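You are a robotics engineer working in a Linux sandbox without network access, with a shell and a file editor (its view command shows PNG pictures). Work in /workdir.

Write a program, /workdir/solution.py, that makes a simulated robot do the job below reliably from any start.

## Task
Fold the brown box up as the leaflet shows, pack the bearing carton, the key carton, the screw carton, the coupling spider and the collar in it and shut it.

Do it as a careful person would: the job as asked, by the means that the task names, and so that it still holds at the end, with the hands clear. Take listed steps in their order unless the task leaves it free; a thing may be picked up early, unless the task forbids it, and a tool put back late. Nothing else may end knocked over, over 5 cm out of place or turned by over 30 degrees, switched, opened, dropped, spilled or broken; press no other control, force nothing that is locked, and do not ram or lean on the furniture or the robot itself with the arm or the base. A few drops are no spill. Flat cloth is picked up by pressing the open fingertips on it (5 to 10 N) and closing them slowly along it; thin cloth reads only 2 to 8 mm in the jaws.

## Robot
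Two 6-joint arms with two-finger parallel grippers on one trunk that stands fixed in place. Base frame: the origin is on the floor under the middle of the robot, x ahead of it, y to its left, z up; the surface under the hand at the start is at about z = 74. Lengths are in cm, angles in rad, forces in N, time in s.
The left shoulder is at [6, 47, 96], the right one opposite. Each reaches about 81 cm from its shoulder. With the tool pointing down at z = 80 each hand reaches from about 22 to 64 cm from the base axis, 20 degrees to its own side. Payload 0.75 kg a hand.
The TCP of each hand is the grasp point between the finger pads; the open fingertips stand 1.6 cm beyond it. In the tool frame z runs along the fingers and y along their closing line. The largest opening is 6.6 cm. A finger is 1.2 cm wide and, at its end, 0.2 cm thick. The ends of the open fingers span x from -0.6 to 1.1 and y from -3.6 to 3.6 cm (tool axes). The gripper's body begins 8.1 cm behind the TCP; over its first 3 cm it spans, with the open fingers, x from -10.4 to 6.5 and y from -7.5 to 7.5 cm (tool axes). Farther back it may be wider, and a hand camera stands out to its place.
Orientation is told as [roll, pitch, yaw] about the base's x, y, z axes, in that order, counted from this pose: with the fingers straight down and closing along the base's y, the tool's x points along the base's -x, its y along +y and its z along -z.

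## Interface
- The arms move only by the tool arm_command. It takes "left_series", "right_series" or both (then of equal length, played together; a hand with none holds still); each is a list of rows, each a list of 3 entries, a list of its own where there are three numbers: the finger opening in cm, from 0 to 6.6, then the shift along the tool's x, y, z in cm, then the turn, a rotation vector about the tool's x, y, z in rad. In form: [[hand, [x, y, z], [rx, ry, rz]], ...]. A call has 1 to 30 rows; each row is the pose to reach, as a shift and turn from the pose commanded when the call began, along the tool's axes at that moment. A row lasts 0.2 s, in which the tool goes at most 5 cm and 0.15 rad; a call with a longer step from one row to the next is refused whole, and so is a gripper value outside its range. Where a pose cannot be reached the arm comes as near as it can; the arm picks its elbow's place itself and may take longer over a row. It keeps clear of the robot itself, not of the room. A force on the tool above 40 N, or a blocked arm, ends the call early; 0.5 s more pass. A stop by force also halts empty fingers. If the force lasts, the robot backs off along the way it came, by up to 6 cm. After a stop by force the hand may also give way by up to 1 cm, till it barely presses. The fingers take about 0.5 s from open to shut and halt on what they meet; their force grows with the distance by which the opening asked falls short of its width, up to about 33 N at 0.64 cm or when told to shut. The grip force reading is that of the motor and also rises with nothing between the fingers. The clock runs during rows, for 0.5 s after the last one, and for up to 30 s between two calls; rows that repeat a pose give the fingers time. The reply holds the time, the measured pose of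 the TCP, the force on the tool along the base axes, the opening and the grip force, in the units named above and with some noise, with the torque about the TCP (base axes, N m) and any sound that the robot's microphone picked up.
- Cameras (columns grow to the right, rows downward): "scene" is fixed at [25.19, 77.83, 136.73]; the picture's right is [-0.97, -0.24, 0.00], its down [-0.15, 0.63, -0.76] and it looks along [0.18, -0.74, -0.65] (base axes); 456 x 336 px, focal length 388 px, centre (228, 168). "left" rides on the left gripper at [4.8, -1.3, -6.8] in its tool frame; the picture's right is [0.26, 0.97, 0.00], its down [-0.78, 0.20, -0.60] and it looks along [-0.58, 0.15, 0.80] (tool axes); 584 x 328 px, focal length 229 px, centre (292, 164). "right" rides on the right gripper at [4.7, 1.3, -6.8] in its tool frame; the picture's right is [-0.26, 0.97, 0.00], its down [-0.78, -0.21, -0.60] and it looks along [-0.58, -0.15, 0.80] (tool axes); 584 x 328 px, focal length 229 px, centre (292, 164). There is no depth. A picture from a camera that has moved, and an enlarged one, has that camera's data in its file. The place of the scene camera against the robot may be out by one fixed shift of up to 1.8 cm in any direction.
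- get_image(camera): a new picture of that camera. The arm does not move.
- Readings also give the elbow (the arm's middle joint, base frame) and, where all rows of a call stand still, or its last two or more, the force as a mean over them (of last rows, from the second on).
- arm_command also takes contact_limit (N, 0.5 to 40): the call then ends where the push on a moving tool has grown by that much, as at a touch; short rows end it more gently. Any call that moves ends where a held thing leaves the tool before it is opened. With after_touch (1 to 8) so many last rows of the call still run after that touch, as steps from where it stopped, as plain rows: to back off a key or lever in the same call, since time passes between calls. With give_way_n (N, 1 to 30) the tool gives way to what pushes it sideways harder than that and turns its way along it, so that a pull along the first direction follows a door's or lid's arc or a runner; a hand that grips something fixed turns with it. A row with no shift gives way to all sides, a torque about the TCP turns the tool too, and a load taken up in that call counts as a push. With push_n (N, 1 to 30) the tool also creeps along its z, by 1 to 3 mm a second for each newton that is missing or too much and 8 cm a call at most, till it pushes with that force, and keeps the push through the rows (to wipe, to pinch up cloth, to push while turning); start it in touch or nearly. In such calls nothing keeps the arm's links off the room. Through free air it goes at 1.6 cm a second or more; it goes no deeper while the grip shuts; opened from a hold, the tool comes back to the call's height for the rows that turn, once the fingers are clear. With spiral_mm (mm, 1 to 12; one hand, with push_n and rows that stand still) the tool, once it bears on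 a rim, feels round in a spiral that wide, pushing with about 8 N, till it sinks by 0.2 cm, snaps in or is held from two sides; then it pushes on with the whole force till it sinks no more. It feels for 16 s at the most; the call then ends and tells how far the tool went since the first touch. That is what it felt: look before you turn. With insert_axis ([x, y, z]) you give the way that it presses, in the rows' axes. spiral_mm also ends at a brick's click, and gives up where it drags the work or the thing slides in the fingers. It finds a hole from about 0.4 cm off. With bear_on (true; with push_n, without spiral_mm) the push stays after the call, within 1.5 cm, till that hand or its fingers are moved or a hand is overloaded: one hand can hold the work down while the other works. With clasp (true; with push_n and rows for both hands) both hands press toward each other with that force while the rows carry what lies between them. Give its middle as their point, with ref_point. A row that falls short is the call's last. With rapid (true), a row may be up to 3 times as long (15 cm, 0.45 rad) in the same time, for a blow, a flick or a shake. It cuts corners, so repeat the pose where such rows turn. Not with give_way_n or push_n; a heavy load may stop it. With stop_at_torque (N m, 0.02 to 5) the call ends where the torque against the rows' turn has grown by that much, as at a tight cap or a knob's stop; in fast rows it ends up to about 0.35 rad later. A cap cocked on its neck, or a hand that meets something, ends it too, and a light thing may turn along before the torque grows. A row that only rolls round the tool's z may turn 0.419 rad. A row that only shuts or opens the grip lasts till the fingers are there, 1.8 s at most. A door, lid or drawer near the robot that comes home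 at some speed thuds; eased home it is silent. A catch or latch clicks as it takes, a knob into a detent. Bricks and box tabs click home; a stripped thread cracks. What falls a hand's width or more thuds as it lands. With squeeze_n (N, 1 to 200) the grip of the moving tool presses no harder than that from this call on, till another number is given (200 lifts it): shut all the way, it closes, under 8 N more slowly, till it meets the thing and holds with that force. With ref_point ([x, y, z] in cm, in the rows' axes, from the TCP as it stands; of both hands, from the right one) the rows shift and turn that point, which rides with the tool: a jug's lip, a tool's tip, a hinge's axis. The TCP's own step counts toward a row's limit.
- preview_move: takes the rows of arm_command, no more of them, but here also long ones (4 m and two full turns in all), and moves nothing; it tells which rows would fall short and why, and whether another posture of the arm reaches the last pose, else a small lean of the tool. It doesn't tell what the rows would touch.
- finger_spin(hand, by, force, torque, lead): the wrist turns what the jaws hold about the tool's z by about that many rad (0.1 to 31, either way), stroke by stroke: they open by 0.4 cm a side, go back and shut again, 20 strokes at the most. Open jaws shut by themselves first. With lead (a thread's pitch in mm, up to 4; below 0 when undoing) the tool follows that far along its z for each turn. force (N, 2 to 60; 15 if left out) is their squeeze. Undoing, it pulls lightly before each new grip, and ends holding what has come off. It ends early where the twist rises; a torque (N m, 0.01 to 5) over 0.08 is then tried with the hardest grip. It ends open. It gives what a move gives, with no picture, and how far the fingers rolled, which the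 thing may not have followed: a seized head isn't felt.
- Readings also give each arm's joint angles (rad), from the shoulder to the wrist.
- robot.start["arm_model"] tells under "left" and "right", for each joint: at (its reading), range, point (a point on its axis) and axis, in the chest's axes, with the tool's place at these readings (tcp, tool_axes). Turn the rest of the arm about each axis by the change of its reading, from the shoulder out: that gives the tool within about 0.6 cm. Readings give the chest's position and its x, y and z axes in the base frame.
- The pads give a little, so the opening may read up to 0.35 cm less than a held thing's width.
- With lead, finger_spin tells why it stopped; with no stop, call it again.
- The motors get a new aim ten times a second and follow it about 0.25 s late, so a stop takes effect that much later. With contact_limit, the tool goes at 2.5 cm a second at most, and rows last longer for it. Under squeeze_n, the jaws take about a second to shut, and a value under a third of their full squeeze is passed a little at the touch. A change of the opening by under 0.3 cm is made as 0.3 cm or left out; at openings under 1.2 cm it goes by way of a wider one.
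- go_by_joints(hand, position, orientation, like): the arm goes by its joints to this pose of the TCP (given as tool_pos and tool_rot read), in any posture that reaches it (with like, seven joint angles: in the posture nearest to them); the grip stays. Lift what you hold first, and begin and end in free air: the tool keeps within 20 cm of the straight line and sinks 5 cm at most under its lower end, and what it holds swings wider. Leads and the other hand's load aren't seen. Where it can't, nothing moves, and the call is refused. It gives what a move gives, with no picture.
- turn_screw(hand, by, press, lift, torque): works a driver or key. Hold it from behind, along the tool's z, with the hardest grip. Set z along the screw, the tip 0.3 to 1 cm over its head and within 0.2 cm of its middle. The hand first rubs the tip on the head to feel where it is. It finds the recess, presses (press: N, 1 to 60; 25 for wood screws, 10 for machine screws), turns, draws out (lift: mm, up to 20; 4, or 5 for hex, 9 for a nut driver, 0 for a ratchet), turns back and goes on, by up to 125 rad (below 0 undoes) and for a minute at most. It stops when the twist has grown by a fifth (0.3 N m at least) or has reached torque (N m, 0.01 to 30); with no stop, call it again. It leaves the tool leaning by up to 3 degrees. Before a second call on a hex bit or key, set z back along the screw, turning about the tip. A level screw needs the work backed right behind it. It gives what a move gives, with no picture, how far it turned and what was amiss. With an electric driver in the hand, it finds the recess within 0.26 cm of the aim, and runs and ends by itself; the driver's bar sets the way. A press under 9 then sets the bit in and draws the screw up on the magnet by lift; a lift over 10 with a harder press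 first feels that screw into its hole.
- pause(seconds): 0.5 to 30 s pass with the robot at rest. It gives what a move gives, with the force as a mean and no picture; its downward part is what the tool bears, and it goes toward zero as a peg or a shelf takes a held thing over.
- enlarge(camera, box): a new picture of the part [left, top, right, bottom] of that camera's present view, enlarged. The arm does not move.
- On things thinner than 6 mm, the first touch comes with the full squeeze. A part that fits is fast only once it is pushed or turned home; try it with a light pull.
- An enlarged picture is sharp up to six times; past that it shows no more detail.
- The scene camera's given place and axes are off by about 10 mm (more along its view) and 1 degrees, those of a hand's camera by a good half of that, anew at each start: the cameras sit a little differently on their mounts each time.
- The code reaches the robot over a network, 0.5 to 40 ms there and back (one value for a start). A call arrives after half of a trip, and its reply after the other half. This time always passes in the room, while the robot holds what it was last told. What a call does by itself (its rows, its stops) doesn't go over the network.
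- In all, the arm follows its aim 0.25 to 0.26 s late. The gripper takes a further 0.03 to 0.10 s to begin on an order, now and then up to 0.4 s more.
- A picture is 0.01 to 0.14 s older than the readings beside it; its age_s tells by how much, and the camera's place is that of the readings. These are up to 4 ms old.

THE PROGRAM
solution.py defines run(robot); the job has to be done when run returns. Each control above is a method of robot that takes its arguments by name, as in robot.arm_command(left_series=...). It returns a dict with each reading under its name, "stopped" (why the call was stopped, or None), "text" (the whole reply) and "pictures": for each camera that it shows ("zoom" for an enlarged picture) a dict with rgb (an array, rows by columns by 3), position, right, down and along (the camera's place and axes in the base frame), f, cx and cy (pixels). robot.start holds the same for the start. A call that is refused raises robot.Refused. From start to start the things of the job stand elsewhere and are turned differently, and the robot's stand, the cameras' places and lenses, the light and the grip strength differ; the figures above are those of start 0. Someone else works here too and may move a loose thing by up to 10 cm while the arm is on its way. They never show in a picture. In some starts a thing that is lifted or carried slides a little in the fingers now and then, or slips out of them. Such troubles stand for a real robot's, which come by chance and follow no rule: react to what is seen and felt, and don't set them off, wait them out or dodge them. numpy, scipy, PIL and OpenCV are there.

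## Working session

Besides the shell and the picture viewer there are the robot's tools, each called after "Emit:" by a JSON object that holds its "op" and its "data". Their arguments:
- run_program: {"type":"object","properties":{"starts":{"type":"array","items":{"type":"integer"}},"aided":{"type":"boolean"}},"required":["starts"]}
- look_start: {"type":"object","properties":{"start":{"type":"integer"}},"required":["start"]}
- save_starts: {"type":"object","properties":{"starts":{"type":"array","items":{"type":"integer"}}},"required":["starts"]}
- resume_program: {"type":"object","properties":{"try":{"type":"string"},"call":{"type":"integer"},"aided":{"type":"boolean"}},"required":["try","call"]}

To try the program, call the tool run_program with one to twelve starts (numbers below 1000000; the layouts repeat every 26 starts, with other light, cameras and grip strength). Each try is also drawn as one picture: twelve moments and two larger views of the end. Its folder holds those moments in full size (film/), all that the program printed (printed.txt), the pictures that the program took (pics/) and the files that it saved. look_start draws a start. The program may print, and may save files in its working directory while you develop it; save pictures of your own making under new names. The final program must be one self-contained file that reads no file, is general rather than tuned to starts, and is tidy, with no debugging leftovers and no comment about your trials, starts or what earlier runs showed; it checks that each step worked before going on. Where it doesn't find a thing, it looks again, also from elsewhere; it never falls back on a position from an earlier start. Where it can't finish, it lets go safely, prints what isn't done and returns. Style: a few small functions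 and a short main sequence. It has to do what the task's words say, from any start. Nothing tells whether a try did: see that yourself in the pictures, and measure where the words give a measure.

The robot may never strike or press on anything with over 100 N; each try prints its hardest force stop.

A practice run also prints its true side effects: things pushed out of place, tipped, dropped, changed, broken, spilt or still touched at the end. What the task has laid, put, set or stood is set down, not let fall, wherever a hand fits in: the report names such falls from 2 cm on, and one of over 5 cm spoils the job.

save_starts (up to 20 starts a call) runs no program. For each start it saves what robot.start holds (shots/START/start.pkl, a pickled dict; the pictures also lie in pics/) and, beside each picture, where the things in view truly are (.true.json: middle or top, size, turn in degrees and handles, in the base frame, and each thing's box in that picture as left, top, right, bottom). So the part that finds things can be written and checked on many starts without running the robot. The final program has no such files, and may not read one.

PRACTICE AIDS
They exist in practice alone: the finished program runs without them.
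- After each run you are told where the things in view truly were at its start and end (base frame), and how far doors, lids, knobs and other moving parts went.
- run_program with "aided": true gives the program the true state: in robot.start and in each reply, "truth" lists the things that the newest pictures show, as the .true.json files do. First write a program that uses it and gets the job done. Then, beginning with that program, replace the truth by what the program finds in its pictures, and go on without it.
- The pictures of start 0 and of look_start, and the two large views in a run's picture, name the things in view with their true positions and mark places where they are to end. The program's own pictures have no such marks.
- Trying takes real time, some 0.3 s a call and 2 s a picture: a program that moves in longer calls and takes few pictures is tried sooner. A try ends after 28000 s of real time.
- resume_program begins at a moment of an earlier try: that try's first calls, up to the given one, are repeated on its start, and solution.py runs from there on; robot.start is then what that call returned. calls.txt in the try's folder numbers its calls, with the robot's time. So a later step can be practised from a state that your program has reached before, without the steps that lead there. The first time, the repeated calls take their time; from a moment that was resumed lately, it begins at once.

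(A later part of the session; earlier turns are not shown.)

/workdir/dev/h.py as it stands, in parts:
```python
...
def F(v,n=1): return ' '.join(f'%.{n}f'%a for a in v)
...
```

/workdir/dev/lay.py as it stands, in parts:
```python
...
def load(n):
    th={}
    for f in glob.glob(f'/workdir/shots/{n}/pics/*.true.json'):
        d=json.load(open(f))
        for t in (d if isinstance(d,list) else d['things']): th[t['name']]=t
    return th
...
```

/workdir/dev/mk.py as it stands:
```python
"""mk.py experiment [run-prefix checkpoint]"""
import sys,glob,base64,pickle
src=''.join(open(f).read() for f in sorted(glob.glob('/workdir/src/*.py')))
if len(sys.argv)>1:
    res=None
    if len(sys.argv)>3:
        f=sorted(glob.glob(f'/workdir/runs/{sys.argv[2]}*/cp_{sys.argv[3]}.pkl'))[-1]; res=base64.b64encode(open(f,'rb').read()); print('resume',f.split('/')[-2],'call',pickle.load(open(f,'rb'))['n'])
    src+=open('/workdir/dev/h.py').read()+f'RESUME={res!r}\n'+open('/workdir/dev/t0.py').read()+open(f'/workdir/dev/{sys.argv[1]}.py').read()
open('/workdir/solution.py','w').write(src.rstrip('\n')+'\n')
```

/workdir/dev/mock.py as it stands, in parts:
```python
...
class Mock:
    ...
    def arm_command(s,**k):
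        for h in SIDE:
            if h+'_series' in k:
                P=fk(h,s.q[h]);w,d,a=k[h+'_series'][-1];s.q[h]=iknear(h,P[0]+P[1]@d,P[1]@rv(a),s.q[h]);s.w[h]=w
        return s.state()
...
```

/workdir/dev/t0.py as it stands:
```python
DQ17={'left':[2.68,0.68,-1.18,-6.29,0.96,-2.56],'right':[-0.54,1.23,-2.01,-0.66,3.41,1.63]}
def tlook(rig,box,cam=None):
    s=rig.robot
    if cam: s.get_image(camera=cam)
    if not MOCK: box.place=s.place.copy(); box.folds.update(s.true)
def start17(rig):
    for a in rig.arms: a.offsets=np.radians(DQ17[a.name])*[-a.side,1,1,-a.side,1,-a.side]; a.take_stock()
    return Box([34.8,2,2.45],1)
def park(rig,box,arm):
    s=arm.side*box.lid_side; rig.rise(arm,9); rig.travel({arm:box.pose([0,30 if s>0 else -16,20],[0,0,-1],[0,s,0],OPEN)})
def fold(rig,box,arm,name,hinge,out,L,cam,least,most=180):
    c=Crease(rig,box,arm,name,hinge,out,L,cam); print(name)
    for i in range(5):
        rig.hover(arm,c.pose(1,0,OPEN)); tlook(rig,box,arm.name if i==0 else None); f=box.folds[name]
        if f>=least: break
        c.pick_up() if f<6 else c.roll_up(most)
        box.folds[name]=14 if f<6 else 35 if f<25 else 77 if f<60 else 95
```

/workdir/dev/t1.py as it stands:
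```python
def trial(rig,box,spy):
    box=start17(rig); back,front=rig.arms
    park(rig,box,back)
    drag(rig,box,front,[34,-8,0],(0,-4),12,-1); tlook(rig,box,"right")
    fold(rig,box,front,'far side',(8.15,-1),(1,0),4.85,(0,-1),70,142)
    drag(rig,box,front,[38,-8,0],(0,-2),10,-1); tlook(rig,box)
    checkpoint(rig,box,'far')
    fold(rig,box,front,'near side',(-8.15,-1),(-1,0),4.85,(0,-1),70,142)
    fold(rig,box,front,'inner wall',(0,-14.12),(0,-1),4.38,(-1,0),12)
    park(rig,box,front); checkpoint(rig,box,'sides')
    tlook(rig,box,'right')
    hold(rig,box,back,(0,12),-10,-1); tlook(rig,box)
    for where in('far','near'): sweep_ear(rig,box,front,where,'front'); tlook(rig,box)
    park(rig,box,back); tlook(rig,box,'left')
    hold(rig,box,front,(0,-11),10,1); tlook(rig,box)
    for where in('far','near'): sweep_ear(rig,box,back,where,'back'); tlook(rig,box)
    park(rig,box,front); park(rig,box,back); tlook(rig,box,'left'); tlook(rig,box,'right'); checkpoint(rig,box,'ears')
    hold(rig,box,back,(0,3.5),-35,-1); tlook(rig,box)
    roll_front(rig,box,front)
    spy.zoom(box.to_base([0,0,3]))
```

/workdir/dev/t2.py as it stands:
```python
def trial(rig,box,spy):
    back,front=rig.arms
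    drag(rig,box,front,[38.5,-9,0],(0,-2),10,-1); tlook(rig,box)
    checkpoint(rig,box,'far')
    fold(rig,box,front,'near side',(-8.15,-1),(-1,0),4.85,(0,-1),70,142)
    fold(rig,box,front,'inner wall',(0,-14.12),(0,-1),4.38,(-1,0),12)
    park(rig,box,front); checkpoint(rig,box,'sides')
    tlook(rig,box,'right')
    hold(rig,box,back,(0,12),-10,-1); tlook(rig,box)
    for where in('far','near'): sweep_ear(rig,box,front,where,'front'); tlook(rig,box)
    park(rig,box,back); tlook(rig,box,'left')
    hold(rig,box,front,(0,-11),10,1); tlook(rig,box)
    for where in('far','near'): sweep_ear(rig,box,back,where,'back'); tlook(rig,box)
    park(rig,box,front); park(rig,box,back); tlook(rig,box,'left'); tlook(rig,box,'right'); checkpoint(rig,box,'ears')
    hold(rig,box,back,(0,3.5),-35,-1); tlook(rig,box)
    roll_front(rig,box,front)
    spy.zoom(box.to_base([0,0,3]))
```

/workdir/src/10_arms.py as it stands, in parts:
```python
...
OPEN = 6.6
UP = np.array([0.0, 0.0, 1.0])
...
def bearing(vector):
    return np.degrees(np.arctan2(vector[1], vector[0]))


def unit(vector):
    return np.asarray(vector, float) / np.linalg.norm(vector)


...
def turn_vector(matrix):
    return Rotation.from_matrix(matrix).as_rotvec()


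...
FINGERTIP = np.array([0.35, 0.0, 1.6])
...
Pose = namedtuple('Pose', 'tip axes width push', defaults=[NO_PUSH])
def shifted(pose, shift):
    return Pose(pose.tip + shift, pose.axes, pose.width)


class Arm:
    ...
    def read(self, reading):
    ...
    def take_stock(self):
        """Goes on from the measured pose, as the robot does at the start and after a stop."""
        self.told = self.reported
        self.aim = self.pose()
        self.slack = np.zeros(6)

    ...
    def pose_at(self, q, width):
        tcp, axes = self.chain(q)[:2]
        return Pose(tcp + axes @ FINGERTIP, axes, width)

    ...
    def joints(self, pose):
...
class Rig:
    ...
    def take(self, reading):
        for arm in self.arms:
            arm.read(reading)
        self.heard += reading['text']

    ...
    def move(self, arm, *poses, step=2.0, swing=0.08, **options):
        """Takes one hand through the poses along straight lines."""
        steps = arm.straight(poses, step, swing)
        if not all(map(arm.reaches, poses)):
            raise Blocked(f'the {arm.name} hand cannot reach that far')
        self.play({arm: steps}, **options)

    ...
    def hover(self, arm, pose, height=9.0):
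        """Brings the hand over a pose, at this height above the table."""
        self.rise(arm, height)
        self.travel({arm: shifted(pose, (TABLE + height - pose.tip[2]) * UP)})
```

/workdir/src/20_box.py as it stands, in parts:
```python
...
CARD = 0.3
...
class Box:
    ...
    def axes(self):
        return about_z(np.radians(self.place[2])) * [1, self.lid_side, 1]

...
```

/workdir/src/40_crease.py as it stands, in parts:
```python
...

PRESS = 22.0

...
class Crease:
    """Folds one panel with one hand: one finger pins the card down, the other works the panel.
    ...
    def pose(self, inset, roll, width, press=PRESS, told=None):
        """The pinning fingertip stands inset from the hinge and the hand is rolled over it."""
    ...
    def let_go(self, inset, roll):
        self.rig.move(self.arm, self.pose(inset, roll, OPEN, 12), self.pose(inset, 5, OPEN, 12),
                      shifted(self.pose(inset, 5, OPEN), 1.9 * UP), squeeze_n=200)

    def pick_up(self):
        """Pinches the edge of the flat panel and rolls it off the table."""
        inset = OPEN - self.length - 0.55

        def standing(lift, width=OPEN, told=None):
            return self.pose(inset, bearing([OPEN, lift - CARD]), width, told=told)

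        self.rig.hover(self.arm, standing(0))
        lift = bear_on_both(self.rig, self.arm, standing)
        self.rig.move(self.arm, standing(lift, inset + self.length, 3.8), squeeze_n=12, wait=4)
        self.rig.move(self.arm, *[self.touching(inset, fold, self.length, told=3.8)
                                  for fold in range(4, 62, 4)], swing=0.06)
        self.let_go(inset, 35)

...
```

Emit:
{"op": "resume_program", "data": {"try": "025_start17", "call": 55, "aided": true}}

```text
start 17: the program ran to its end; ended at 175 s after 45 calls; force stops 1, the hardest at 40 N; side effects: spares box is still touched; spares box left side is still touched; picture: runs/026_start17/film.png
truly, at the start (base frame, cm): brown box middle [34.8, 2.0, 74.1], turned 2.0 degrees; bearing carton middle [59.6, 17.3, 74.9], turned -93.0 degrees; brown box inside top [34.8, 2.2, 74.3], turned 2.0 degrees; key carton middle [54.4, 9.2, 74.9], turned -106.0 degrees; screw carton middle [57.0, -0.6, 75.0], turned 59.0 degrees; coupling spider middle [59.1, -12.1, 74.8], turned 162.0 degrees; collar middle [57.5, -25.2, 74.8], turned -1.0 degrees; brown box inner wall middle [35.5, -14.5, 74.1], turned to 0.0 degrees (shut 90.0, open 0.0); brown box wall top middle [35.4, -11.8, 74.1], turned to -0.0 degrees (shut 90.0, open 0.0); brown box front wall middle [35.2, -9.0, 74.1], turned to -0.0 degrees (shut 90.0, open 0.0); brown box left front ear middle [24.7, -9.7, 74.1], turned to -0.0 degrees (shut 90.0, open 0.0); brown box lid middle [33.8, 23.6, 74.1], turned to 0.0 degrees (shut 90.0, open 0.0); brown box back wall middle [34.3, 13.1, 74.1], turned to -0.0 degrees (shut 90.0, open 0.0); brown box right front ear middle [45.8, -8.7, 74.1], turned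 to -0.0 degrees (shut 90.0, open 0.0); brown box right lid wing middle [43.4, 24.4, 74.1], turned to 0.0 degrees (shut 90.0, open 0.0); brown box right back ear middle [44.8, 13.5, 74.1], turned to 0.0 degrees (shut 90.0, open 0.0)
truly, at the end (base frame, cm): brown box middle [39.4, -7.4, 74.1], turned 5.0 degrees; bearing carton middle [59.6, 17.3, 74.9], turned -93.0 degrees; brown box inside top [39.4, -7.3, 74.3], turned 5.0 degrees; key carton middle [54.4, 9.2, 74.9], turned -106.0 degrees; screw carton middle [57.0, -0.6, 75.0], turned 59.0 degrees; coupling spider middle [59.1, -12.1, 74.8], turned 162.0 degrees; collar middle [57.5, -25.2, 74.8], turned -1.0 degrees; brown box left side middle [32.2, -8.0, 76.4], turned to 111.6 degrees (shut 90.0, open 0.0); brown box left back ear middle [31.3, 3.0, 76.4], turned to -0.3 degrees (shut 90.0, open 0.0); brown box front wall middle [40.3, -18.5, 74.2], turned to 0.6 degrees (shut 90.0, open 0.0); brown box back wall middle [38.5, 3.6, 74.1], turned to 0.0 degrees (shut 90.0, open 0.0); brown box wall top middle [40.6, -21.2, 74.2], turned to -0.0 degrees (shut 90.0, open 0.0); brown box right side middle [48.3, -6.7, 76.5], turned to 73.1 degrees (shut 90.0, open 0.0); yellow hex key middle [30.5, 41.5, 80.0], turned -90.0 degrees; brown box inner wall middle [40.8, -23.9, 74.2], turned to -0.0 degrees (shut 90.0, open 0.0); brown box right front ear middle [49.2, -17.9, 76.4], turned to -1.0 degrees (shut 90.0, open 0.0)
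truly, parts that move: brown box inner wall turns from 90 (shut) to 0 (open) degrees: 0 at the start, 0 to 0 on the way, -0 at the end; brown box wall top turns from 90 (shut) to 0 (open) degrees: -0 at the start, -0 to -0 on the way, -0 at the end; brown box front wall turns from 90 (shut) to 0 (open) degrees: -0 at the start, -0 to 0.9 on the way, 0.6 at the end; brown box left front ear turns from 90 (shut) to 0 (open) degrees: -0 at the start, -0.6 to 0.3 on the way, -0.6 at the end; brown box lid turns from 90 (shut) to 0 (open) degrees: 0 at the start, 0 to 0 on the way, 0 at the end; brown box back wall turns from 90 (shut) to 0 (open) degrees: -0 at the start, -0 to 0.7 on the way, 0 at the end; brown box right front ear turns from 90 (shut) to 0 (open) degrees: -0 at the start, -1.8 to -0 on the way, -1 at the end; brown box right lid wing turns from 90 (shut) to 0 (open) degrees: 0 at the start, 0 to 0 on the way, 0 at the end
```

```bash
cd /workdir; ./o
```

```text
64 drag r e[-0.3 -0.2 -0.2] F[3 3 6] w6.61 g0 @38.2 -8.4 3.6
CHECKPOINT far 65
near side
74 pick_up r e[0.1 -0.4 -0.3] F[-3 -4 25] w5.88 g12 
75 pick_up r e[0.2 -0.6 -1.0] F[-2 -4 19] w3.70 g0 @37.7 -8.5 3.6
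76 let_go r e[0.1 -0.1 0.1] F[2 3 -3] w6.58 g0 
85 pick_up r e[0.0 -0.5 -0.3] F[-2 -4 22] w5.82 g12 
86 pick_up r e[-0.4 -0.6 -0.9] F[-7 -8 23] w3.89 g0 ns=19 @38.1 -8.3 3.8
87 let_go r e[0.1 -0.2 0.2] F[2 2 -2] w6.61 g0 ns=16 @38.8 -8.0 4.5
91 roll_up r e[-0.0 -0.4 -0.3] F[-1 -1 24] w6.55 g0 
92 roll_up r e[-0.6 -0.5 -0.4] F[-10 -11 28] w4.82 g9 ns=69
93 let_go r e[0.0 -0.0 0.1] F[1 2 -4] w6.58 g0 ns=32 @39.1 -7.8 4.6
97 roll_up r e[-0.2 -0.5 -0.3] F[-1 0 26] w6.52 g0 
98 roll_up r e[-0.5 -0.7 -0.4] F[-11 -13 30] w1.12 g0 ns=131
99 roll_up r e[-0.4 -0.6 -0.4] F[-11 -12 29] w1.12 g0 
100 let_go r e[2.1 -0.2 -1.6] F[-6 -6 4] w2.63 g0 ns=112 @39.4 -7.4 4.6 stopped in row 2 (right hand): the force on the tool passed its limit at 40 N (the readings are from after the stop); the comman
FAILED stopped in row 2 (right hand): the force on the tool passed its limit at 40 N (the readings are from after the stop); the commanded pose is now the measured one ['run', 'trial', 'fold', 'roll_u
```

```bash
cd /workdir; python - <<'E'
s=open('src/40_crease.py').read()
s=s.replace("PRESS = 22.0","PRESS = 15.0")
s=s.replace("OPEN, 12), self.pose(inset, 5, OPEN, 12),","OPEN, 8), self.pose(inset, 5, OPEN, 8),")
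s=s.replace("width, told=told)","width, 21, told)")
s=s.replace("""self.length, told=3.8)
                                  for fold in range(4, 62, 4)], swing=0.06)""","""self.length, press=19, told=3.8)
                                  for fold in range(8, 62, 8)], swing=0.13)""")
open('src/40_crease.py','w').write(s)
s=open('dev/t1.py').read()
a=s.index("    fold(rig,box,front,'near side'")
open('dev/t2.py','w').write('''def trial(rig,box,spy):
    back,front=rig.arms
'''+s[a:])
E
python dev/mk.py t2 026 far; python dev/mock.py 17
```

```text
resume 026_start17 call 65
near side
inner wall
CHECKPOINT sides 96
CHECKPOINT ears 131
```

Emit:
{"op": "resume_program", "data": {"try": "026_start17", "call": 65, "aided": true}}

```text
start 17: the program ran to its end; ended at 438 s after 196 calls; force stops 0; side effects: spares box is still touched; spares box left back ear is still touched; picture: runs/027_start17/film.png
truly, at the start (base frame, cm): brown box middle [34.8, 2.0, 74.1], turned 2.0 degrees; bearing carton middle [59.6, 17.3, 74.9], turned -93.0 degrees; brown box inside top [34.8, 2.2, 74.3], turned 2.0 degrees; key carton middle [54.4, 9.2, 74.9], turned -106.0 degrees; screw carton middle [57.0, -0.6, 75.0], turned 59.0 degrees; coupling spider middle [59.1, -12.1, 74.8], turned 162.0 degrees; collar middle [57.5, -25.2, 74.8], turned -1.0 degrees; brown box inner wall middle [35.5, -14.5, 74.1], turned to 0.0 degrees (shut 90.0, open 0.0); brown box wall top middle [35.4, -11.8, 74.1], turned to -0.0 degrees (shut 90.0, open 0.0); brown box front wall middle [35.2, -9.0, 74.1], turned to -0.0 degrees (shut 90.0, open 0.0); brown box left front ear middle [24.7, -9.7, 74.1], turned to -0.0 degrees (shut 90.0, open 0.0); brown box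 lid middle [33.8, 23.6, 74.1], turned to 0.0 degrees (shut 90.0, open 0.0); brown box back wall middle [34.3, 13.1, 74.1], turned to -0.0 degrees (shut 90.0, open 0.0); brown box right front ear middle [45.8, -8.7, 74.1], turned to -0.0 degrees (shut 90.0, open 0.0); brown box right lid wing middle [43.4, 24.4, 74.1], turned to 0.0 degrees (shut 90.0, open 0.0); brown box right back ear middle [44.8, 13.5, 74.1], turned to 0.0 degrees (shut 90.0, open 0.0)
truly, at the end (base frame, cm): brown box middle [39.5, -7.0, 74.1], turned -3.0 degrees; bearing carton middle [59.6, 17.3, 74.9], turned -93.0 degrees; brown box inside top [39.5, -6.8, 74.3], turned -3.0 degrees; key carton middle [54.6, 9.1, 74.9], turned -107.0 degrees; screw carton middle [57.0, -0.6, 75.0], turned 59.0 degrees; coupling spider middle [59.1, -12.1, 74.8], turned 162.0 degrees; collar middle [57.5, -25.2, 74.8], turned -1.0 degrees; brown box front wall middle [39.0, -18.1, 74.2], turned to 0.0 degrees (shut 90.0, open 0.0); brown box back wall middle [40.1, 4.1, 74.1], turned to 0.2 degrees (shut 90.0, open 0.0); brown box wall top middle [38.8, -20.8, 74.2], turned to 0.8 degrees (shut 90.0, open 0.0); brown box left front ear middle [31.9, -16.4, 77.5], turned to 59.3 degrees (shut 90.0, open 0.0); brown box right side middle [48.3, -7.4, 76.5], turned to 74.1 degrees (shut 90.0, open 0.0); brown box right front ear middle [47.8, -18.7, 76.4], turned to -1.2 degrees (shut 90.0, open 0.0); brown box inner wall middle [38.7, -23.5, 74.2], turned to 1.2 degrees (shut 90.0, open 0.0); brown box left back ear middle [32.9, 2.6, 77.5], turned to 71.0 degrees (shut 90.0, open 0.0); brown box right back ear middle [48.9, 3.6, 76.4], turned to 0.4 degrees (shut 90.0, open 0.0)
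truly, parts that move: brown box inner wall turns from 90 (shut) to 0 (open) degrees: 0 at the start, -0.6 to 1.4 on the way, 1.2 at the end; brown box wall top turns from 90 (shut) to 0 (open) degrees: -0 at the start, -0.1 to 1.2 on the way, 0.8 at the end; brown box front wall turns from 90 (shut) to 0 (open) degrees: -0 at the start, -0.7 to 0.5 on the way, 0 at the end; brown box left front ear turns from 90 (shut) to 0 (open) degrees: -0 at the start, -0 to 147.8 on the way, 59.3 at the end; brown box lid turns from 90 (shut) to 0 (open) degrees: 0 at the start, -0.2 to 0.5 on the way, -0.2 at the end; brown box back wall turns from 90 (shut) to 0 (open) degrees: -0 at the start, -0.2 to 0.2 on the way, 0.2 at the end; brown box right front ear turns from 90 (shut) to 0 (open) degrees: -0 at the start, -1.2 to 1.3 on the way, -1.2 at the end; brown box right lid wing turns from 90 (shut) to 0 (open) degrees: 0 at the start, 0 to 0.2 on the way, 0.2 at the end
```

```bash
cd /workdir; ./o
```

```text
near side
75 pick_up r e[0.1 -0.4 -0.3] F[-3 -4 20] w5.85 g12 
76 pick_up r e[0.5 -0.5 -0.9] F[-2 -2 15] w3.67 g0 @37.9 -8.5 3.6
77 let_go r e[0.2 -0.1 0.0] F[2 3 -4] w6.61 g0 
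86 pick_up r e[0.0 -0.4 -0.3] F[-2 -4 20] w5.80 g13 
87 pick_up r e[0.1 -0.5 -0.9] F[-4 -4 16] w3.78 g0 ns=20
88 let_go r e[0.2 0.0 0.1] F[4 4 -5] w6.55 g0 @38.2 -8.1 3.9
92 roll_up r e[-0.1 -0.3 -0.3] F[-2 -1 18] w6.50 g0 
93 roll_up r e[-0.4 -0.2 -0.4] F[-8 -10 19] w4.54 g3 ns=71 @38.6 -7.9 2.9
94 let_go r e[0.2 -0.1 0.1] F[2 2 -3] w6.55 g0 ns=33 @38.9 -7.9 3.2
98 roll_up r e[-0.2 -0.3 -0.3] F[-1 1 16] w6.52 g0 
99 roll_up r e[-0.7 -0.2 -0.3] F[-1 -0 18] w1.26 g0 ns=122
100 let_go r e[0.2 -0.1 0.0] F[4 4 -4] w6.58 g0 ns=66 @39.8 -7.9 2.9
104 roll_up r e[0.0 -0.3 -0.2] F[-1 -1 17] w6.55 g0 
105 roll_up r e[-0.5 -0.4 -0.2] F[-0 0 15] w3.19 g3 ns=119
106 let_go r e[0.2 0.0 0.0] F[4 3 -3] w6.58 g0 ns=67 @40.4 -7.8 2.9
inner wall
123 pick_up r e[-0.3 0.0 -0.2] F[-5 -5 22] w6.52 g13 
124 pick_up r e[-0.7 0.7 -0.9] F[-2 0 13] w3.67 g0 
125 let_go r e[-0.2 0.2 0.1] F[1 2 -4] w6.58 g0 
141 pick_up r e[-0.3 0.4 -0.2] F[-1 -1 23] w5.63 g8 
142 pick_up r e[-0.7 0.5 -0.9] F[-2 -2 15] w3.70 g0 
143 let_go r e[-0.1 0.4 0.2] F[4 3 -3] w6.61 g0 @40.5 -7.7 2.1
159 pick_up r e[-0.4 0.4 -0.3] F[-2 -1 21] w5.46 g7 
160 pick_up r e[-0.8 0.5 -0.9] F[-4 -3 16] w3.89 g0 
161 let_go r e[-0.2 0.5 0.2] F[3 2 -3] w6.58 g0 
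177 pick_up r e[-0.4 0.5 -0.2] F[-2 -1 22] w5.35 g7 
178 pick_up r e[-0.7 0.5 -0.8] F[-3 -2 15] w3.81 g0 
179 let_go r e[-0.3 0.4 0.1] F[2 2 -4] w6.61 g0 @40.8 -7.4 1.4
195 pick_up r e[-0.4 0.5 -0.2] F[-2 0 22] w5.52 g8 
196 pick_up r e[-0.8 0.7 -0.9] F[-3 -2 14] w3.64 g0 
197 let_go r e[-0.2 0.5 0.2] F[5 3 -3] w6.61 g0 
199 park r e[-0.3 0.4 0.0] F[1 0 -4] w6.61 g0 
CHECKPOINT sides 199
210 sweep_ear r e[-0.2 0.4 0.3] F[-7 -6 1] w0.00 g18 
211 sweep_ear r e[-0.2 0.5 -0.1] F[7 5 -3] w0.00 g19 
214 sweep_ear r e[0.1 0.3 0.4] F[-3 -5 1] w0.00 g19 nfe=148 ns=62
215 sweep_ear r e[-0.1 0.5 0.2] F[4 5 -3] w0.00 g19 nfe=81
218 park l e[0.4 -2.2 -0.9] F[6 -4 -1] w6.61 g0 nfe=76 @40.7 -6.9 1.4
219 park l e[0.1 -0.1 0.2] F[5 -5 -0] w6.61 g0 
229 sweep_ear l e[1.4 0.8 0.6] F[9 -7 1] w0.00 g20 nfe=66 fs=101 ns=66 @40.2 -7.0 -4.1
230 sweep_ear l e[0.3 -0.1 0.4] F[-9 8 1] w0.00 g20 nfe=69 fbe=6 fs=104 @39.4 -6.9 -0.7
233 sweep_ear l e[0.6 0.2 0.3] F[-4 9 1] w0.00 g19 nfe=59 fbe=0 fs=74 nbe=151 @39.9 -6.8 -3.1
234 sweep_ear l e[0.3 -0.0 -0.0] F[4 -8 -2] w0.00 g20 ns=61 nbe=84
237 park r e[-0.1 0.2 0.0] F[1 0 -2] w6.58 g0 nbe=78
238 park r e[-0.1 0.2 0.0] F[2 0 -2] w6.58 g0 
239 park l e[-0.7 -3.4 -1.4] F[6 -5 0] w6.58 g0 
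240 park l e[0.0 0.0 0.1] F[6 -5 -1] w6.58 g0 
CHECKPOINT ears 242
249 roll_front r e[-0.0 0.6 0.5] F[-4 -2 2] w0.00 g19 nbe=71 @39.5 -7.0 -2.9
250 roll_front r e[-0.1 0.5 0.4] F[-5 -2 1] w3.95 g0 
251 roll_front r e[-0.2 0.4 0.3] F[-4 -4 2] w3.95 g0 
252 roll_front r e[-0.1 0.4 0.4] F[-3 -3 3] w3.95 g0 
253 roll_front r e[-0.1 0.3 0.3] F[0 -0 -4] w3.95 g0 
254 roll_front r e[-0.2 0.3 0.3] F[-2 -2 -1] w3.95 g0 
255 roll_front r e[-0.1 0.2 0.3] F[-5 -4 1] w3.67 g0 
256 roll_front r e[-0.1 0.3 0.2] F[-4 -4 2] w3.36 g0 
257 roll_front r e[0.0 0.3 0.4] F[-4 -4 2] w2.77 g0 
258 roll_front r e[0.1 0.3 0.4] F[-5 -4 2] w2.35 g0 
259 roll_front r e[0.0 0.3 0.3] F[-4 -4 1] w1.76 g0 
260 roll_front r e[0.1 0.3 0.3] F[-4 -5 1] w0.00 g19 
```

View /workdir/runs/027_start17/film.png

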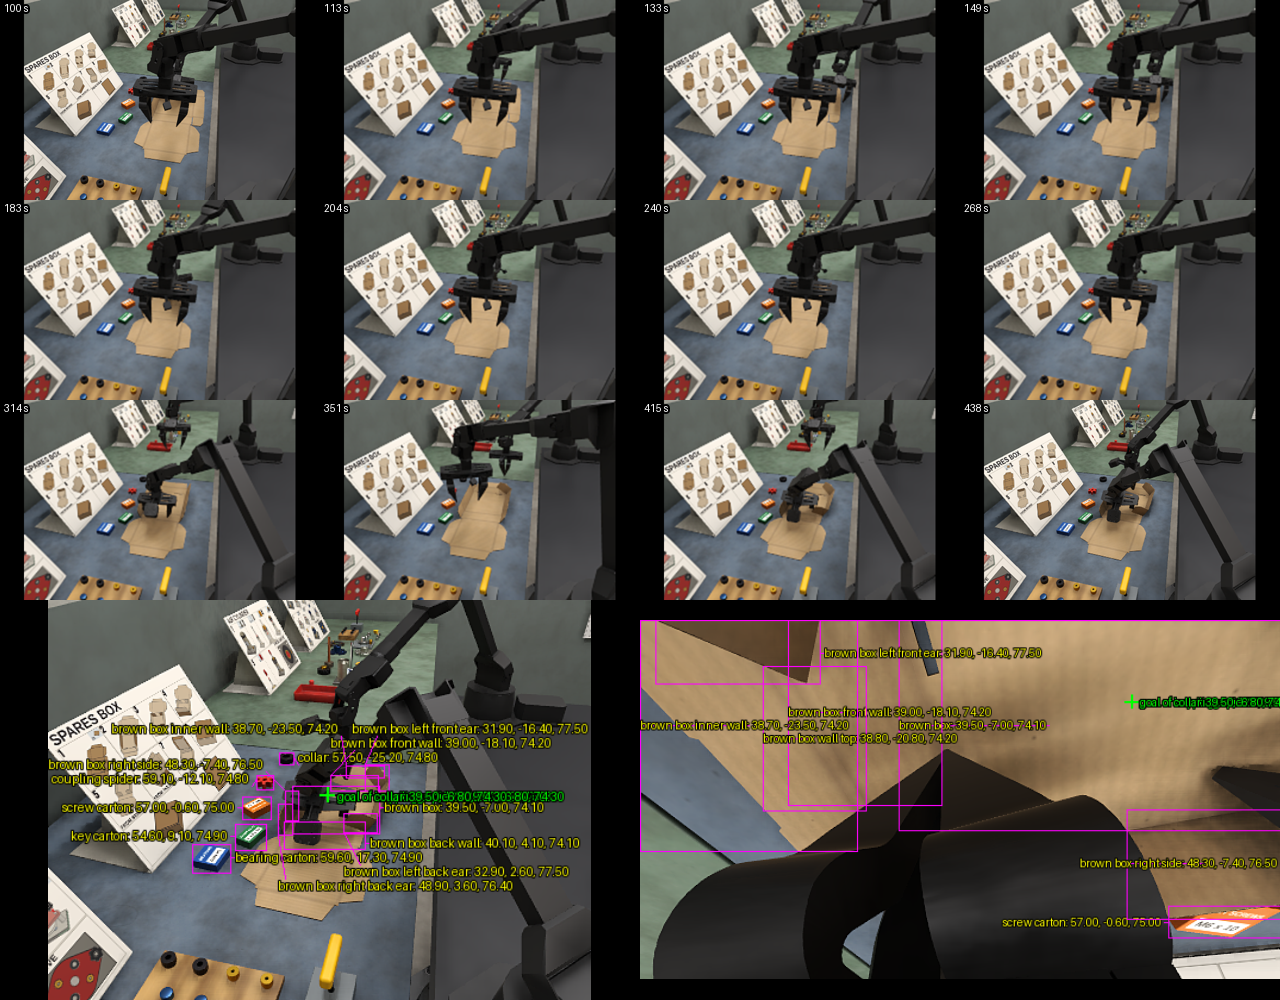

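```bash
cd /workdir; python - <<'E'
import pickle,numpy as np
np.set_printoptions(precision=2,suppress=True)
L=pickle.load(open('runs/027_start17/log.pkl','rb'))
for n,f,P,tr,pl,sd in L:
    if 206<=n<=215 or 227<=n<=230: print(n,f,P[1 if n<220 else 0][0]-[*pl[:2],74],P[1 if n<220 else 0][1][:,2],tr.get('far side'),tr.get('far front ear'))
E
sed -n '110,124p' runs/027_start17/calls.txt | cut -c1-200
```

```text
206 bear_on_both [  0.06 -15.66  20.36] [ 0.    0.01 -1.  ] 72.7 -0.9
207 bear_on_both [  0.06 -15.66  20.36] [ 0.    0.01 -1.  ] 72.7 -0.9
208 hover [ 10.83 -11.08   9.68] [-0.    0.01 -1.  ] 72.7 -0.9
209 hover [ 11.13 -11.05   9.29] [ 0.    0.01 -1.  ] 72.7 -0.9
210 sweep_ear [ 7.01 -4.8   3.89] [-0.    0.01 -1.  ] 74.2 1.3
211 sweep_ear [ 6.13 -9.76  3.81] [-0.    0.01 -1.  ] 74.2 1.3
212 rise [ 6.01 -9.83  8.8 ] [-0.    0.01 -1.  ] 74.2 1.3
213 hover [-11.34 -11.54   9.29] [ 0.01  0.01 -1.  ] 74.2 1.3
214 sweep_ear [-7.33 -5.17  4.12] [ 0.01  0.01 -1.  ] 74.2 1.3
215 sweep_ear [-6.6  -9.95  4.26] [ 0.    0.01 -1.  ] 74.2 1.3
227 hover [11.33 12.81 10.54] [ 0.1  -0.08 -0.99] 73.9 1.3
228 hover [11.93 11.58  9.06] [ 0.11 -0.09 -0.99] 73.9 1.3
229 sweep_ear [7.99 6.25 4.16] [ 0.15 -0.15 -0.98] 101.3 -0.1
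230 sweep_ear [ 6.97 10.29  4.24] [ 0.02 -0.   -1.  ] 103.5 -1.2
110 191.6 s arm_command
111 193.5 s arm_command
112 194.5 s arm_command
113 195.4 s arm_command
114 196.4 s arm_command
115 197.3 s arm_command
116 198.3 s arm_command
117 199.2 s arm_command
118 200.2 s arm_command
119 201.1 s arm_command
120 202.1 s arm_command
121 203.0 s arm_command
122 204.1 s arm_command
123 205.6 s arm_command
124 207.8 s arm_command
```

```bash
cd /workdir; cat > dev/t2.py <<'E'
def trial(rig,box,spy):
    back,front=rig.arms; spy.verbose=False; a=front
    def err(t): print(t,F(a.pose().tip-a.aim.tip,2),'q',F(1000*(a.encoders+a.offsets-a.joints(a.aim)),0))
    err('start')
    p0=a.reported[0]
    for i in range(40): rig.take(spy.arm_command(right_series=[[6.6,[0,.02,0],[0,0,.004]]]))
    print('moved',a.reported[1].T@(a.reported[0]-p0)); err('after')
    a.take_stock()
    tlook(rig,box)
    for a,nm,h,o,L,cam in((front,'inner wall',(0,-14.12),(0,-1),4.38,(-1,0)),(back,'near wing',(-7.7,22),(-1,0),4.1,(0,1)),(back,'flap',(0,29.75),(0,1),3.97,(-1,0))):
        c=Crease(rig,box,a,nm,h,o,L,cam); inset=OPEN-L-.55; print(nm)
        st=lambda l:c.pose(inset,bearing([OPEN,l-CARD]),OPEN,21)
        st=lambda l:c.pose(inset,bearing([OPEN,-l-CARD]),OPEN,21)
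        rig.hover(a,st(0)); err('hover'); rk=unit(turn_vector(st(.5).axes@st(0).axes.T))
        rig.move(a,shifted(st(-.5),UP),shifted(st(-.5),0),st(-.5))
        for l in list(np.arange(-.5,.61,.1))+list(np.arange(.4,-.41,-.2)):
            rig.move(a,st(l)); q=a.joints(Pose(a.reported[0]+a.reported[1]@FINGERTIP,a.reported[1],0)); p=a.pose_at(q+a.offsets,0); y=p.axes[:,1]*np.sign(p.axes[:,1]@box.axes@c.outward); m=p.tip+.45*p.axes[:,0]
            print('%.1f pin %.2f work %.2f T %.2f F'%(l,(m-3.3*y)[2]-74.3,(m+3.3*y)[2]-74,a.torque@rk),F(a.force,0))
        park(rig,box,a)
E
python dev/mk.py t2 027 sides; python dev/mock.py 17
```

```text
resume 027_start17 call 199
start -0.33 0.36 0.01 q 7 -4 6 9 -4 6
moved [ 0.26  0.24 -0.91]
after -0.69 0.13 0.89 q 9 -39 26 4 -11 166
inner wall
hover -0.21 -0.10 -0.23 q 2 1 8 -5 -5 6
-0.5 pin -2.38 work -1.65 T -0.02 F 1 0 -1
-0.4 pin -2.33 work -1.70 T -0.02 F 1 0 -1
-0.3 pin -2.05 work -1.54 T -0.02 F 1 0 -1
-0.2 pin -1.83 work -1.44 T -0.02 F 1 0 -1
-0.1 pin -1.84 work -1.54 T -0.02 F 1 0 -1
-0.0 pin -1.84 work -1.64 T -0.02 F 1 0 -1
0.1 pin -1.84 work -1.74 T -0.02 F 1 0 -1
0.2 pin -1.85 work -1.84 T -0.02 F 1 0 -1
0.3 pin -1.85 work -1.94 T -0.02 F 1 0 -1
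0.4 pin -1.86 work -2.04 T -0.02 F 1 0 -1
0.5 pin -1.86 work -2.14 T -0.02 F 1 0 -1
0.6 pin -1.86 work -2.24 T -0.02 F 1 0 -1
0.4 pin -1.82 work -2.00 T -0.02 F 1 0 -1
0.2 pin -2.11 work -2.07 T -0.02 F 1 0 -1
0.0 pin -2.40 work -2.14 T -0.02 F 1 0 -1
-0.2 pin -2.39 work -1.94 T -0.02 F 1 0 -1
-0.4 pin -2.38 work -1.73 T -0.02 F 1 0 -1
near wing
hover 0.04 -0.31 0.11 q -2 1 -4 -5 -5 -6
-0.5 pin -2.24 work -1.50 T -0.02 F 0 0 0
-0.4 pin -2.18 work -1.53 T -0.02 F 0 0 0
-0.3 pin -1.88 work -1.36 T -0.02 F 0 0 0
-0.2 pin -1.72 work -1.31 T -0.02 F 0 0 0
-0.1 pin -1.72 work -1.41 T -0.02 F 0 0 0
-0.0 pin -1.73 work -1.51 T -0.02 F 0 0 0
0.1 pin -1.73 work -1.62 T -0.02 F 0 0 0
0.2 pin -1.73 work -1.72 T -0.02 F 0 0 0
0.3 pin -1.74 work -1.82 T -0.02 F 0 0 0
0.4 pin -1.74 work -1.92 T -0.02 F 0 0 0
0.5 pin -1.75 work -2.02 T -0.02 F 0 0 0
0.6 pin -1.75 work -2.12 T -0.02 F 0 0 0
0.4 pin -1.74 work -1.91 T -0.02 F 0 0 0
0.2 pin -2.06 work -2.01 T -0.02 F 0 0 0
0.0 pin -2.27 work -2.00 T -0.02 F 0 0 0
-0.2 pin -2.26 work -1.79 T -0.02 F 0 0 0
-0.4 pin -2.25 work -1.59 T -0.02 F 0 0 0
flap
hover -0.10 0.27 -0.23 q 2 1 8 5 -5 -6
-0.5 pin -2.25 work -1.52 T -0.03 F 0 0 0
-0.4 pin -2.19 work -1.55 T -0.03 F 0 0 0
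-0.3 pin -1.90 work -1.38 T -0.03 F 0 0 0
-0.2 pin -1.73 work -1.32 T -0.03 F 0 0 0
-0.1 pin -1.73 work -1.42 T -0.03 F 0 0 0
-0.0 pin -1.73 work -1.52 T -0.03 F 0 0 0
0.1 pin -1.74 work -1.63 T -0.03 F 0 0 0
0.2 pin -1.74 work -1.73 T -0.03 F 0 0 0
0.3 pin -1.75 work -1.83 T -0.03 F 0 0 0
0.4 pin -1.75 work -1.93 T -0.03 F 0 0 0
0.5 pin -1.76 work -2.03 T -0.03 F 0 0 0
0.6 pin -1.76 work -2.13 T -0.03 F 0 0 0
0.4 pin -1.75 work -1.92 T -0.03 F 0 0 0
0.2 pin -2.06 work -2.01 T -0.03 F 0 0 0
0.0 pin -2.28 work -2.01 T -0.03 F 0 0 0
-0.2 pin -2.27 work -1.81 T -0.03 F 0 0 0
-0.4 pin -2.26 work -1.60 T -0.03 F 0 0 0
```

Emit:
{"op": "resume_program", "data": {"try": "027_start17", "call": 199, "aided": true}}

```text
start 17: the program ran to its end; ended at 414 s after 103 calls; force stops 0; side effects: none; picture: runs/028_start17/film.png
truly, at the start (base frame, cm): brown box middle [34.8, 2.0, 74.1], turned 2.0 degrees; bearing carton middle [59.6, 17.3, 74.9], turned -93.0 degrees; brown box inside top [34.8, 2.2, 74.3], turned 2.0 degrees; key carton middle [54.4, 9.2, 74.9], turned -106.0 degrees; screw carton middle [57.0, -0.6, 75.0], turned 59.0 degrees; coupling spider middle [59.1, -12.1, 74.8], turned 162.0 degrees; collar middle [57.5, -25.2, 74.8], turned -1.0 degrees; brown box inner wall middle [35.5, -14.5, 74.1], turned to 0.0 degrees (shut 90.0, open 0.0); brown box wall top middle [35.4, -11.8, 74.1], turned to -0.0 degrees (shut 90.0, open 0.0); brown box front wall middle [35.2, -9.0, 74.1], turned to -0.0 degrees (shut 90.0, open 0.0); brown box left front ear middle [24.7, -9.7, 74.1], turned to -0.0 degrees (shut 90.0, open 0.0); brown box lid middle [33.8, 23.6, 74.1], turned to 0.0 degrees (shut 90.0, open 0.0); brown box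 back wall middle [34.3, 13.1, 74.1], turned to -0.0 degrees (shut 90.0, open 0.0); brown box right front ear middle [45.8, -8.7, 74.1], turned to -0.0 degrees (shut 90.0, open 0.0); brown box right lid wing middle [43.4, 24.4, 74.1], turned to 0.0 degrees (shut 90.0, open 0.0); brown box right back ear middle [44.8, 13.5, 74.1], turned to 0.0 degrees (shut 90.0, open 0.0)
truly, at the end (base frame, cm): brown box middle [40.4, -7.1, 74.2], turned 1.0 degrees; bearing carton middle [59.6, 17.3, 74.9], turned -93.0 degrees; brown box inside top [40.4, -7.0, 74.3], turned 1.0 degrees; key carton middle [54.4, 9.2, 74.9], turned -106.0 degrees; screw carton middle [57.0, -0.6, 75.0], turned 59.0 degrees; coupling spider middle [59.1, -12.1, 74.8], turned 162.0 degrees; collar middle [57.5, -25.2, 74.8], turned -1.0 degrees; brown box lid flap middle [40.0, 24.6, 74.2], turned to 0.2 degrees (shut 90.0, open 0.0); brown box right front ear middle [49.5, -18.2, 76.4], turned to -0.8 degrees (shut 90.0, open 0.0); brown box inner wall middle [40.7, -23.6, 74.2], turned to -0.3 degrees (shut 90.0, open 0.0); brown box lid middle [40.1, 14.5, 74.1], turned to -0.0 degrees (shut 90.0, open 0.0); brown box wall top middle [40.6, -20.9, 74.2], turned to 1.1 degrees (shut 90.0, open 0.0); brown box left front ear middle [31.5, -18.5, 76.4], turned to 0.2 degrees (shut 90.0, open 0.0); brown box front wall middle [40.6, -18.2, 74.2], turned to -0.0 degrees (shut 90.0, open 0.0); brown box right lid wing middle [49.7, 14.9, 74.2], turned to 0.2 degrees (shut 90.0, open 0.0); brown box left lid wing middle [30.6, 14.7, 74.2], turned to 0.4 degrees (shut 90.0, open 0.0)
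truly, parts that move: brown box inner wall turns from 90 (shut) to 0 (open) degrees: 0 at the start, -0.6 to 0 on the way, -0.3 at the end; brown box wall top turns from 90 (shut) to 0 (open) degrees: -0 at the start, -0.1 to 1.2 on the way, 1.1 at the end; brown box front wall turns from 90 (shut) to 0 (open) degrees: -0 at the start, -0.1 to 0.5 on the way, -0 at the end; brown box left front ear turns from 90 (shut) to 0 (open) degrees: -0 at the start, -0 to 0.2 on the way, 0.2 at the end; brown box lid turns from 90 (shut) to 0 (open) degrees: 0 at the start, 0 to 0.1 on the way, -0 at the end; brown box back wall turns from 90 (shut) to 0 (open) degrees: -0 at the start, -0.1 to 0.1 on the way, 0 at the end; brown box right front ear turns from 90 (shut) to 0 (open) degrees: -0 at the start, -1.2 to -0 on the way, -0.8 at the end; brown box right lid wing turns from 90 (shut) to 0 (open) degrees: 0 at the start, 0 to 0.2 on the way, 0.2 at the end
```

```bash
cd /workdir; ./o
```

```text
start -0.33 0.36 0.01 q 7 -4 6 9 -4 6
moved [ 0.03  0.28 -0.41]
after -0.64 0.42 0.48 q 14 -27 23 4 -17 168
inner wall
hover -0.02 0.10 0.75 q 0 -22 8 5 -3 -1
-0.5 pin -0.24 work 0.26 T 0.40 F 0 -1 17
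-0.4 pin -0.21 work 0.18 T 0.36 F 4 3 14
-0.3 pin -0.22 work 0.05 T 0.32 F 6 3 10
-0.2 pin -0.21 work -0.02 T 0.23 F 7 3 7
-0.1 pin -0.19 work -0.08 T 0.21 F 7 4 7
-0.0 pin -0.18 work -0.16 T -0.20 F 5 4 9
0.1 pin -0.08 work -0.18 T -0.53 F 5 3 12
0.2 pin 0.00 work -0.18 T -0.54 F 4 4 12
0.3 pin 0.08 work -0.19 T -0.67 F 3 2 15
0.4 pin 0.18 work -0.18 T -0.71 F 2 2 16
0.5 pin 0.26 work -0.19 T -0.76 F 2 2 17
0.6 pin 0.39 work -0.17 T -0.76 F 2 0 19
0.4 pin 0.18 work -0.17 T -0.50 F -2 -2 17
0.2 pin -0.05 work -0.19 T -0.44 F 0 -0 15
0.0 pin -0.23 work -0.20 T 0.57 F -2 -2 18
-0.2 pin -0.23 work -0.03 T 0.60 F -3 -3 17
-0.4 pin -0.23 work 0.20 T 0.59 F -4 -3 18
near wing
hover -0.03 0.06 0.16 q -1 -6 3 3 2 0
-0.5 pin 0.05 work 0.54 T 0.79 F -4 3 27
-0.4 pin 0.05 work 0.40 T 0.73 F -1 -1 22
-0.3 pin 0.06 work 0.34 T 0.61 F 1 -1 18
-0.2 pin 0.08 work 0.24 T 0.48 F 2 -3 15
-0.1 pin 0.10 work 0.18 T -0.63 F 3 -2 18
-0.0 pin 0.16 work 0.18 T -0.73 F 2 -2 20
0.1 pin 0.26 work 0.17 T -0.87 F 1 -1 23
0.2 pin 0.32 work 0.16 T -0.97 F 1 -0 25
0.3 pin 0.44 work 0.16 T -1.09 F -0 2 27
0.4 pin 0.52 work 0.16 T -1.15 F 0 1 29
0.5 pin 0.66 work 0.15 T -1.28 F -1 3 33
0.6 pin 0.73 work 0.15 T -1.42 F -2 3 36
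0.4 pin 0.55 work 0.15 T -0.91 F -5 6 30
0.2 pin 0.38 work 0.17 T -0.93 F -5 7 31
0.0 pin 0.17 work 0.18 T -0.80 F -4 6 28
-0.2 pin 0.05 work 0.22 T 0.87 F -6 6 27
-0.4 pin 0.06 work 0.45 T 0.86 F -6 4 28
flap
hover 0.05 -0.11 0.30 q -1 -10 5 -2 -8 5
-0.5 pin 0.02 work 0.50 T 0.81 F -7 6 28
-0.4 pin 0.01 work 0.39 T 0.73 F 0 1 24
-0.3 pin -0.01 work 0.24 T 0.58 F 1 0 20
-0.2 pin -0.01 work 0.15 T 0.51 F 3 -1 17
-0.1 pin 0.02 work 0.11 T -0.69 F 2 -2 18
-0.0 pin 0.05 work 0.10 T -0.89 F 2 -2 21
0.1 pin 0.18 work 0.11 T -0.99 F 0 -0 23
0.2 pin 0.28 work 0.09 T -1.10 F -0 -1 27
0.3 pin 0.33 work 0.07 T -1.21 F -1 -1 30
0.4 pin 0.49 work 0.09 T -1.31 F -2 0 32
0.5 pin 0.55 work 0.08 T -1.43 F -3 2 35
0.6 pin 0.62 work 0.07 T -1.54 F -5 2 37
0.4 pin 0.51 work 0.11 T -0.90 F -7 4 29
0.2 pin 0.25 work 0.09 T -0.96 F -9 3 30
0.0 pin 0.07 work 0.09 T -0.92 F -6 3 30
-0.2 pin 0.00 work 0.19 T 0.86 F -7 6 26
-0.4 pin 0.00 work 0.38 T 0.90 F -8 5 28
```

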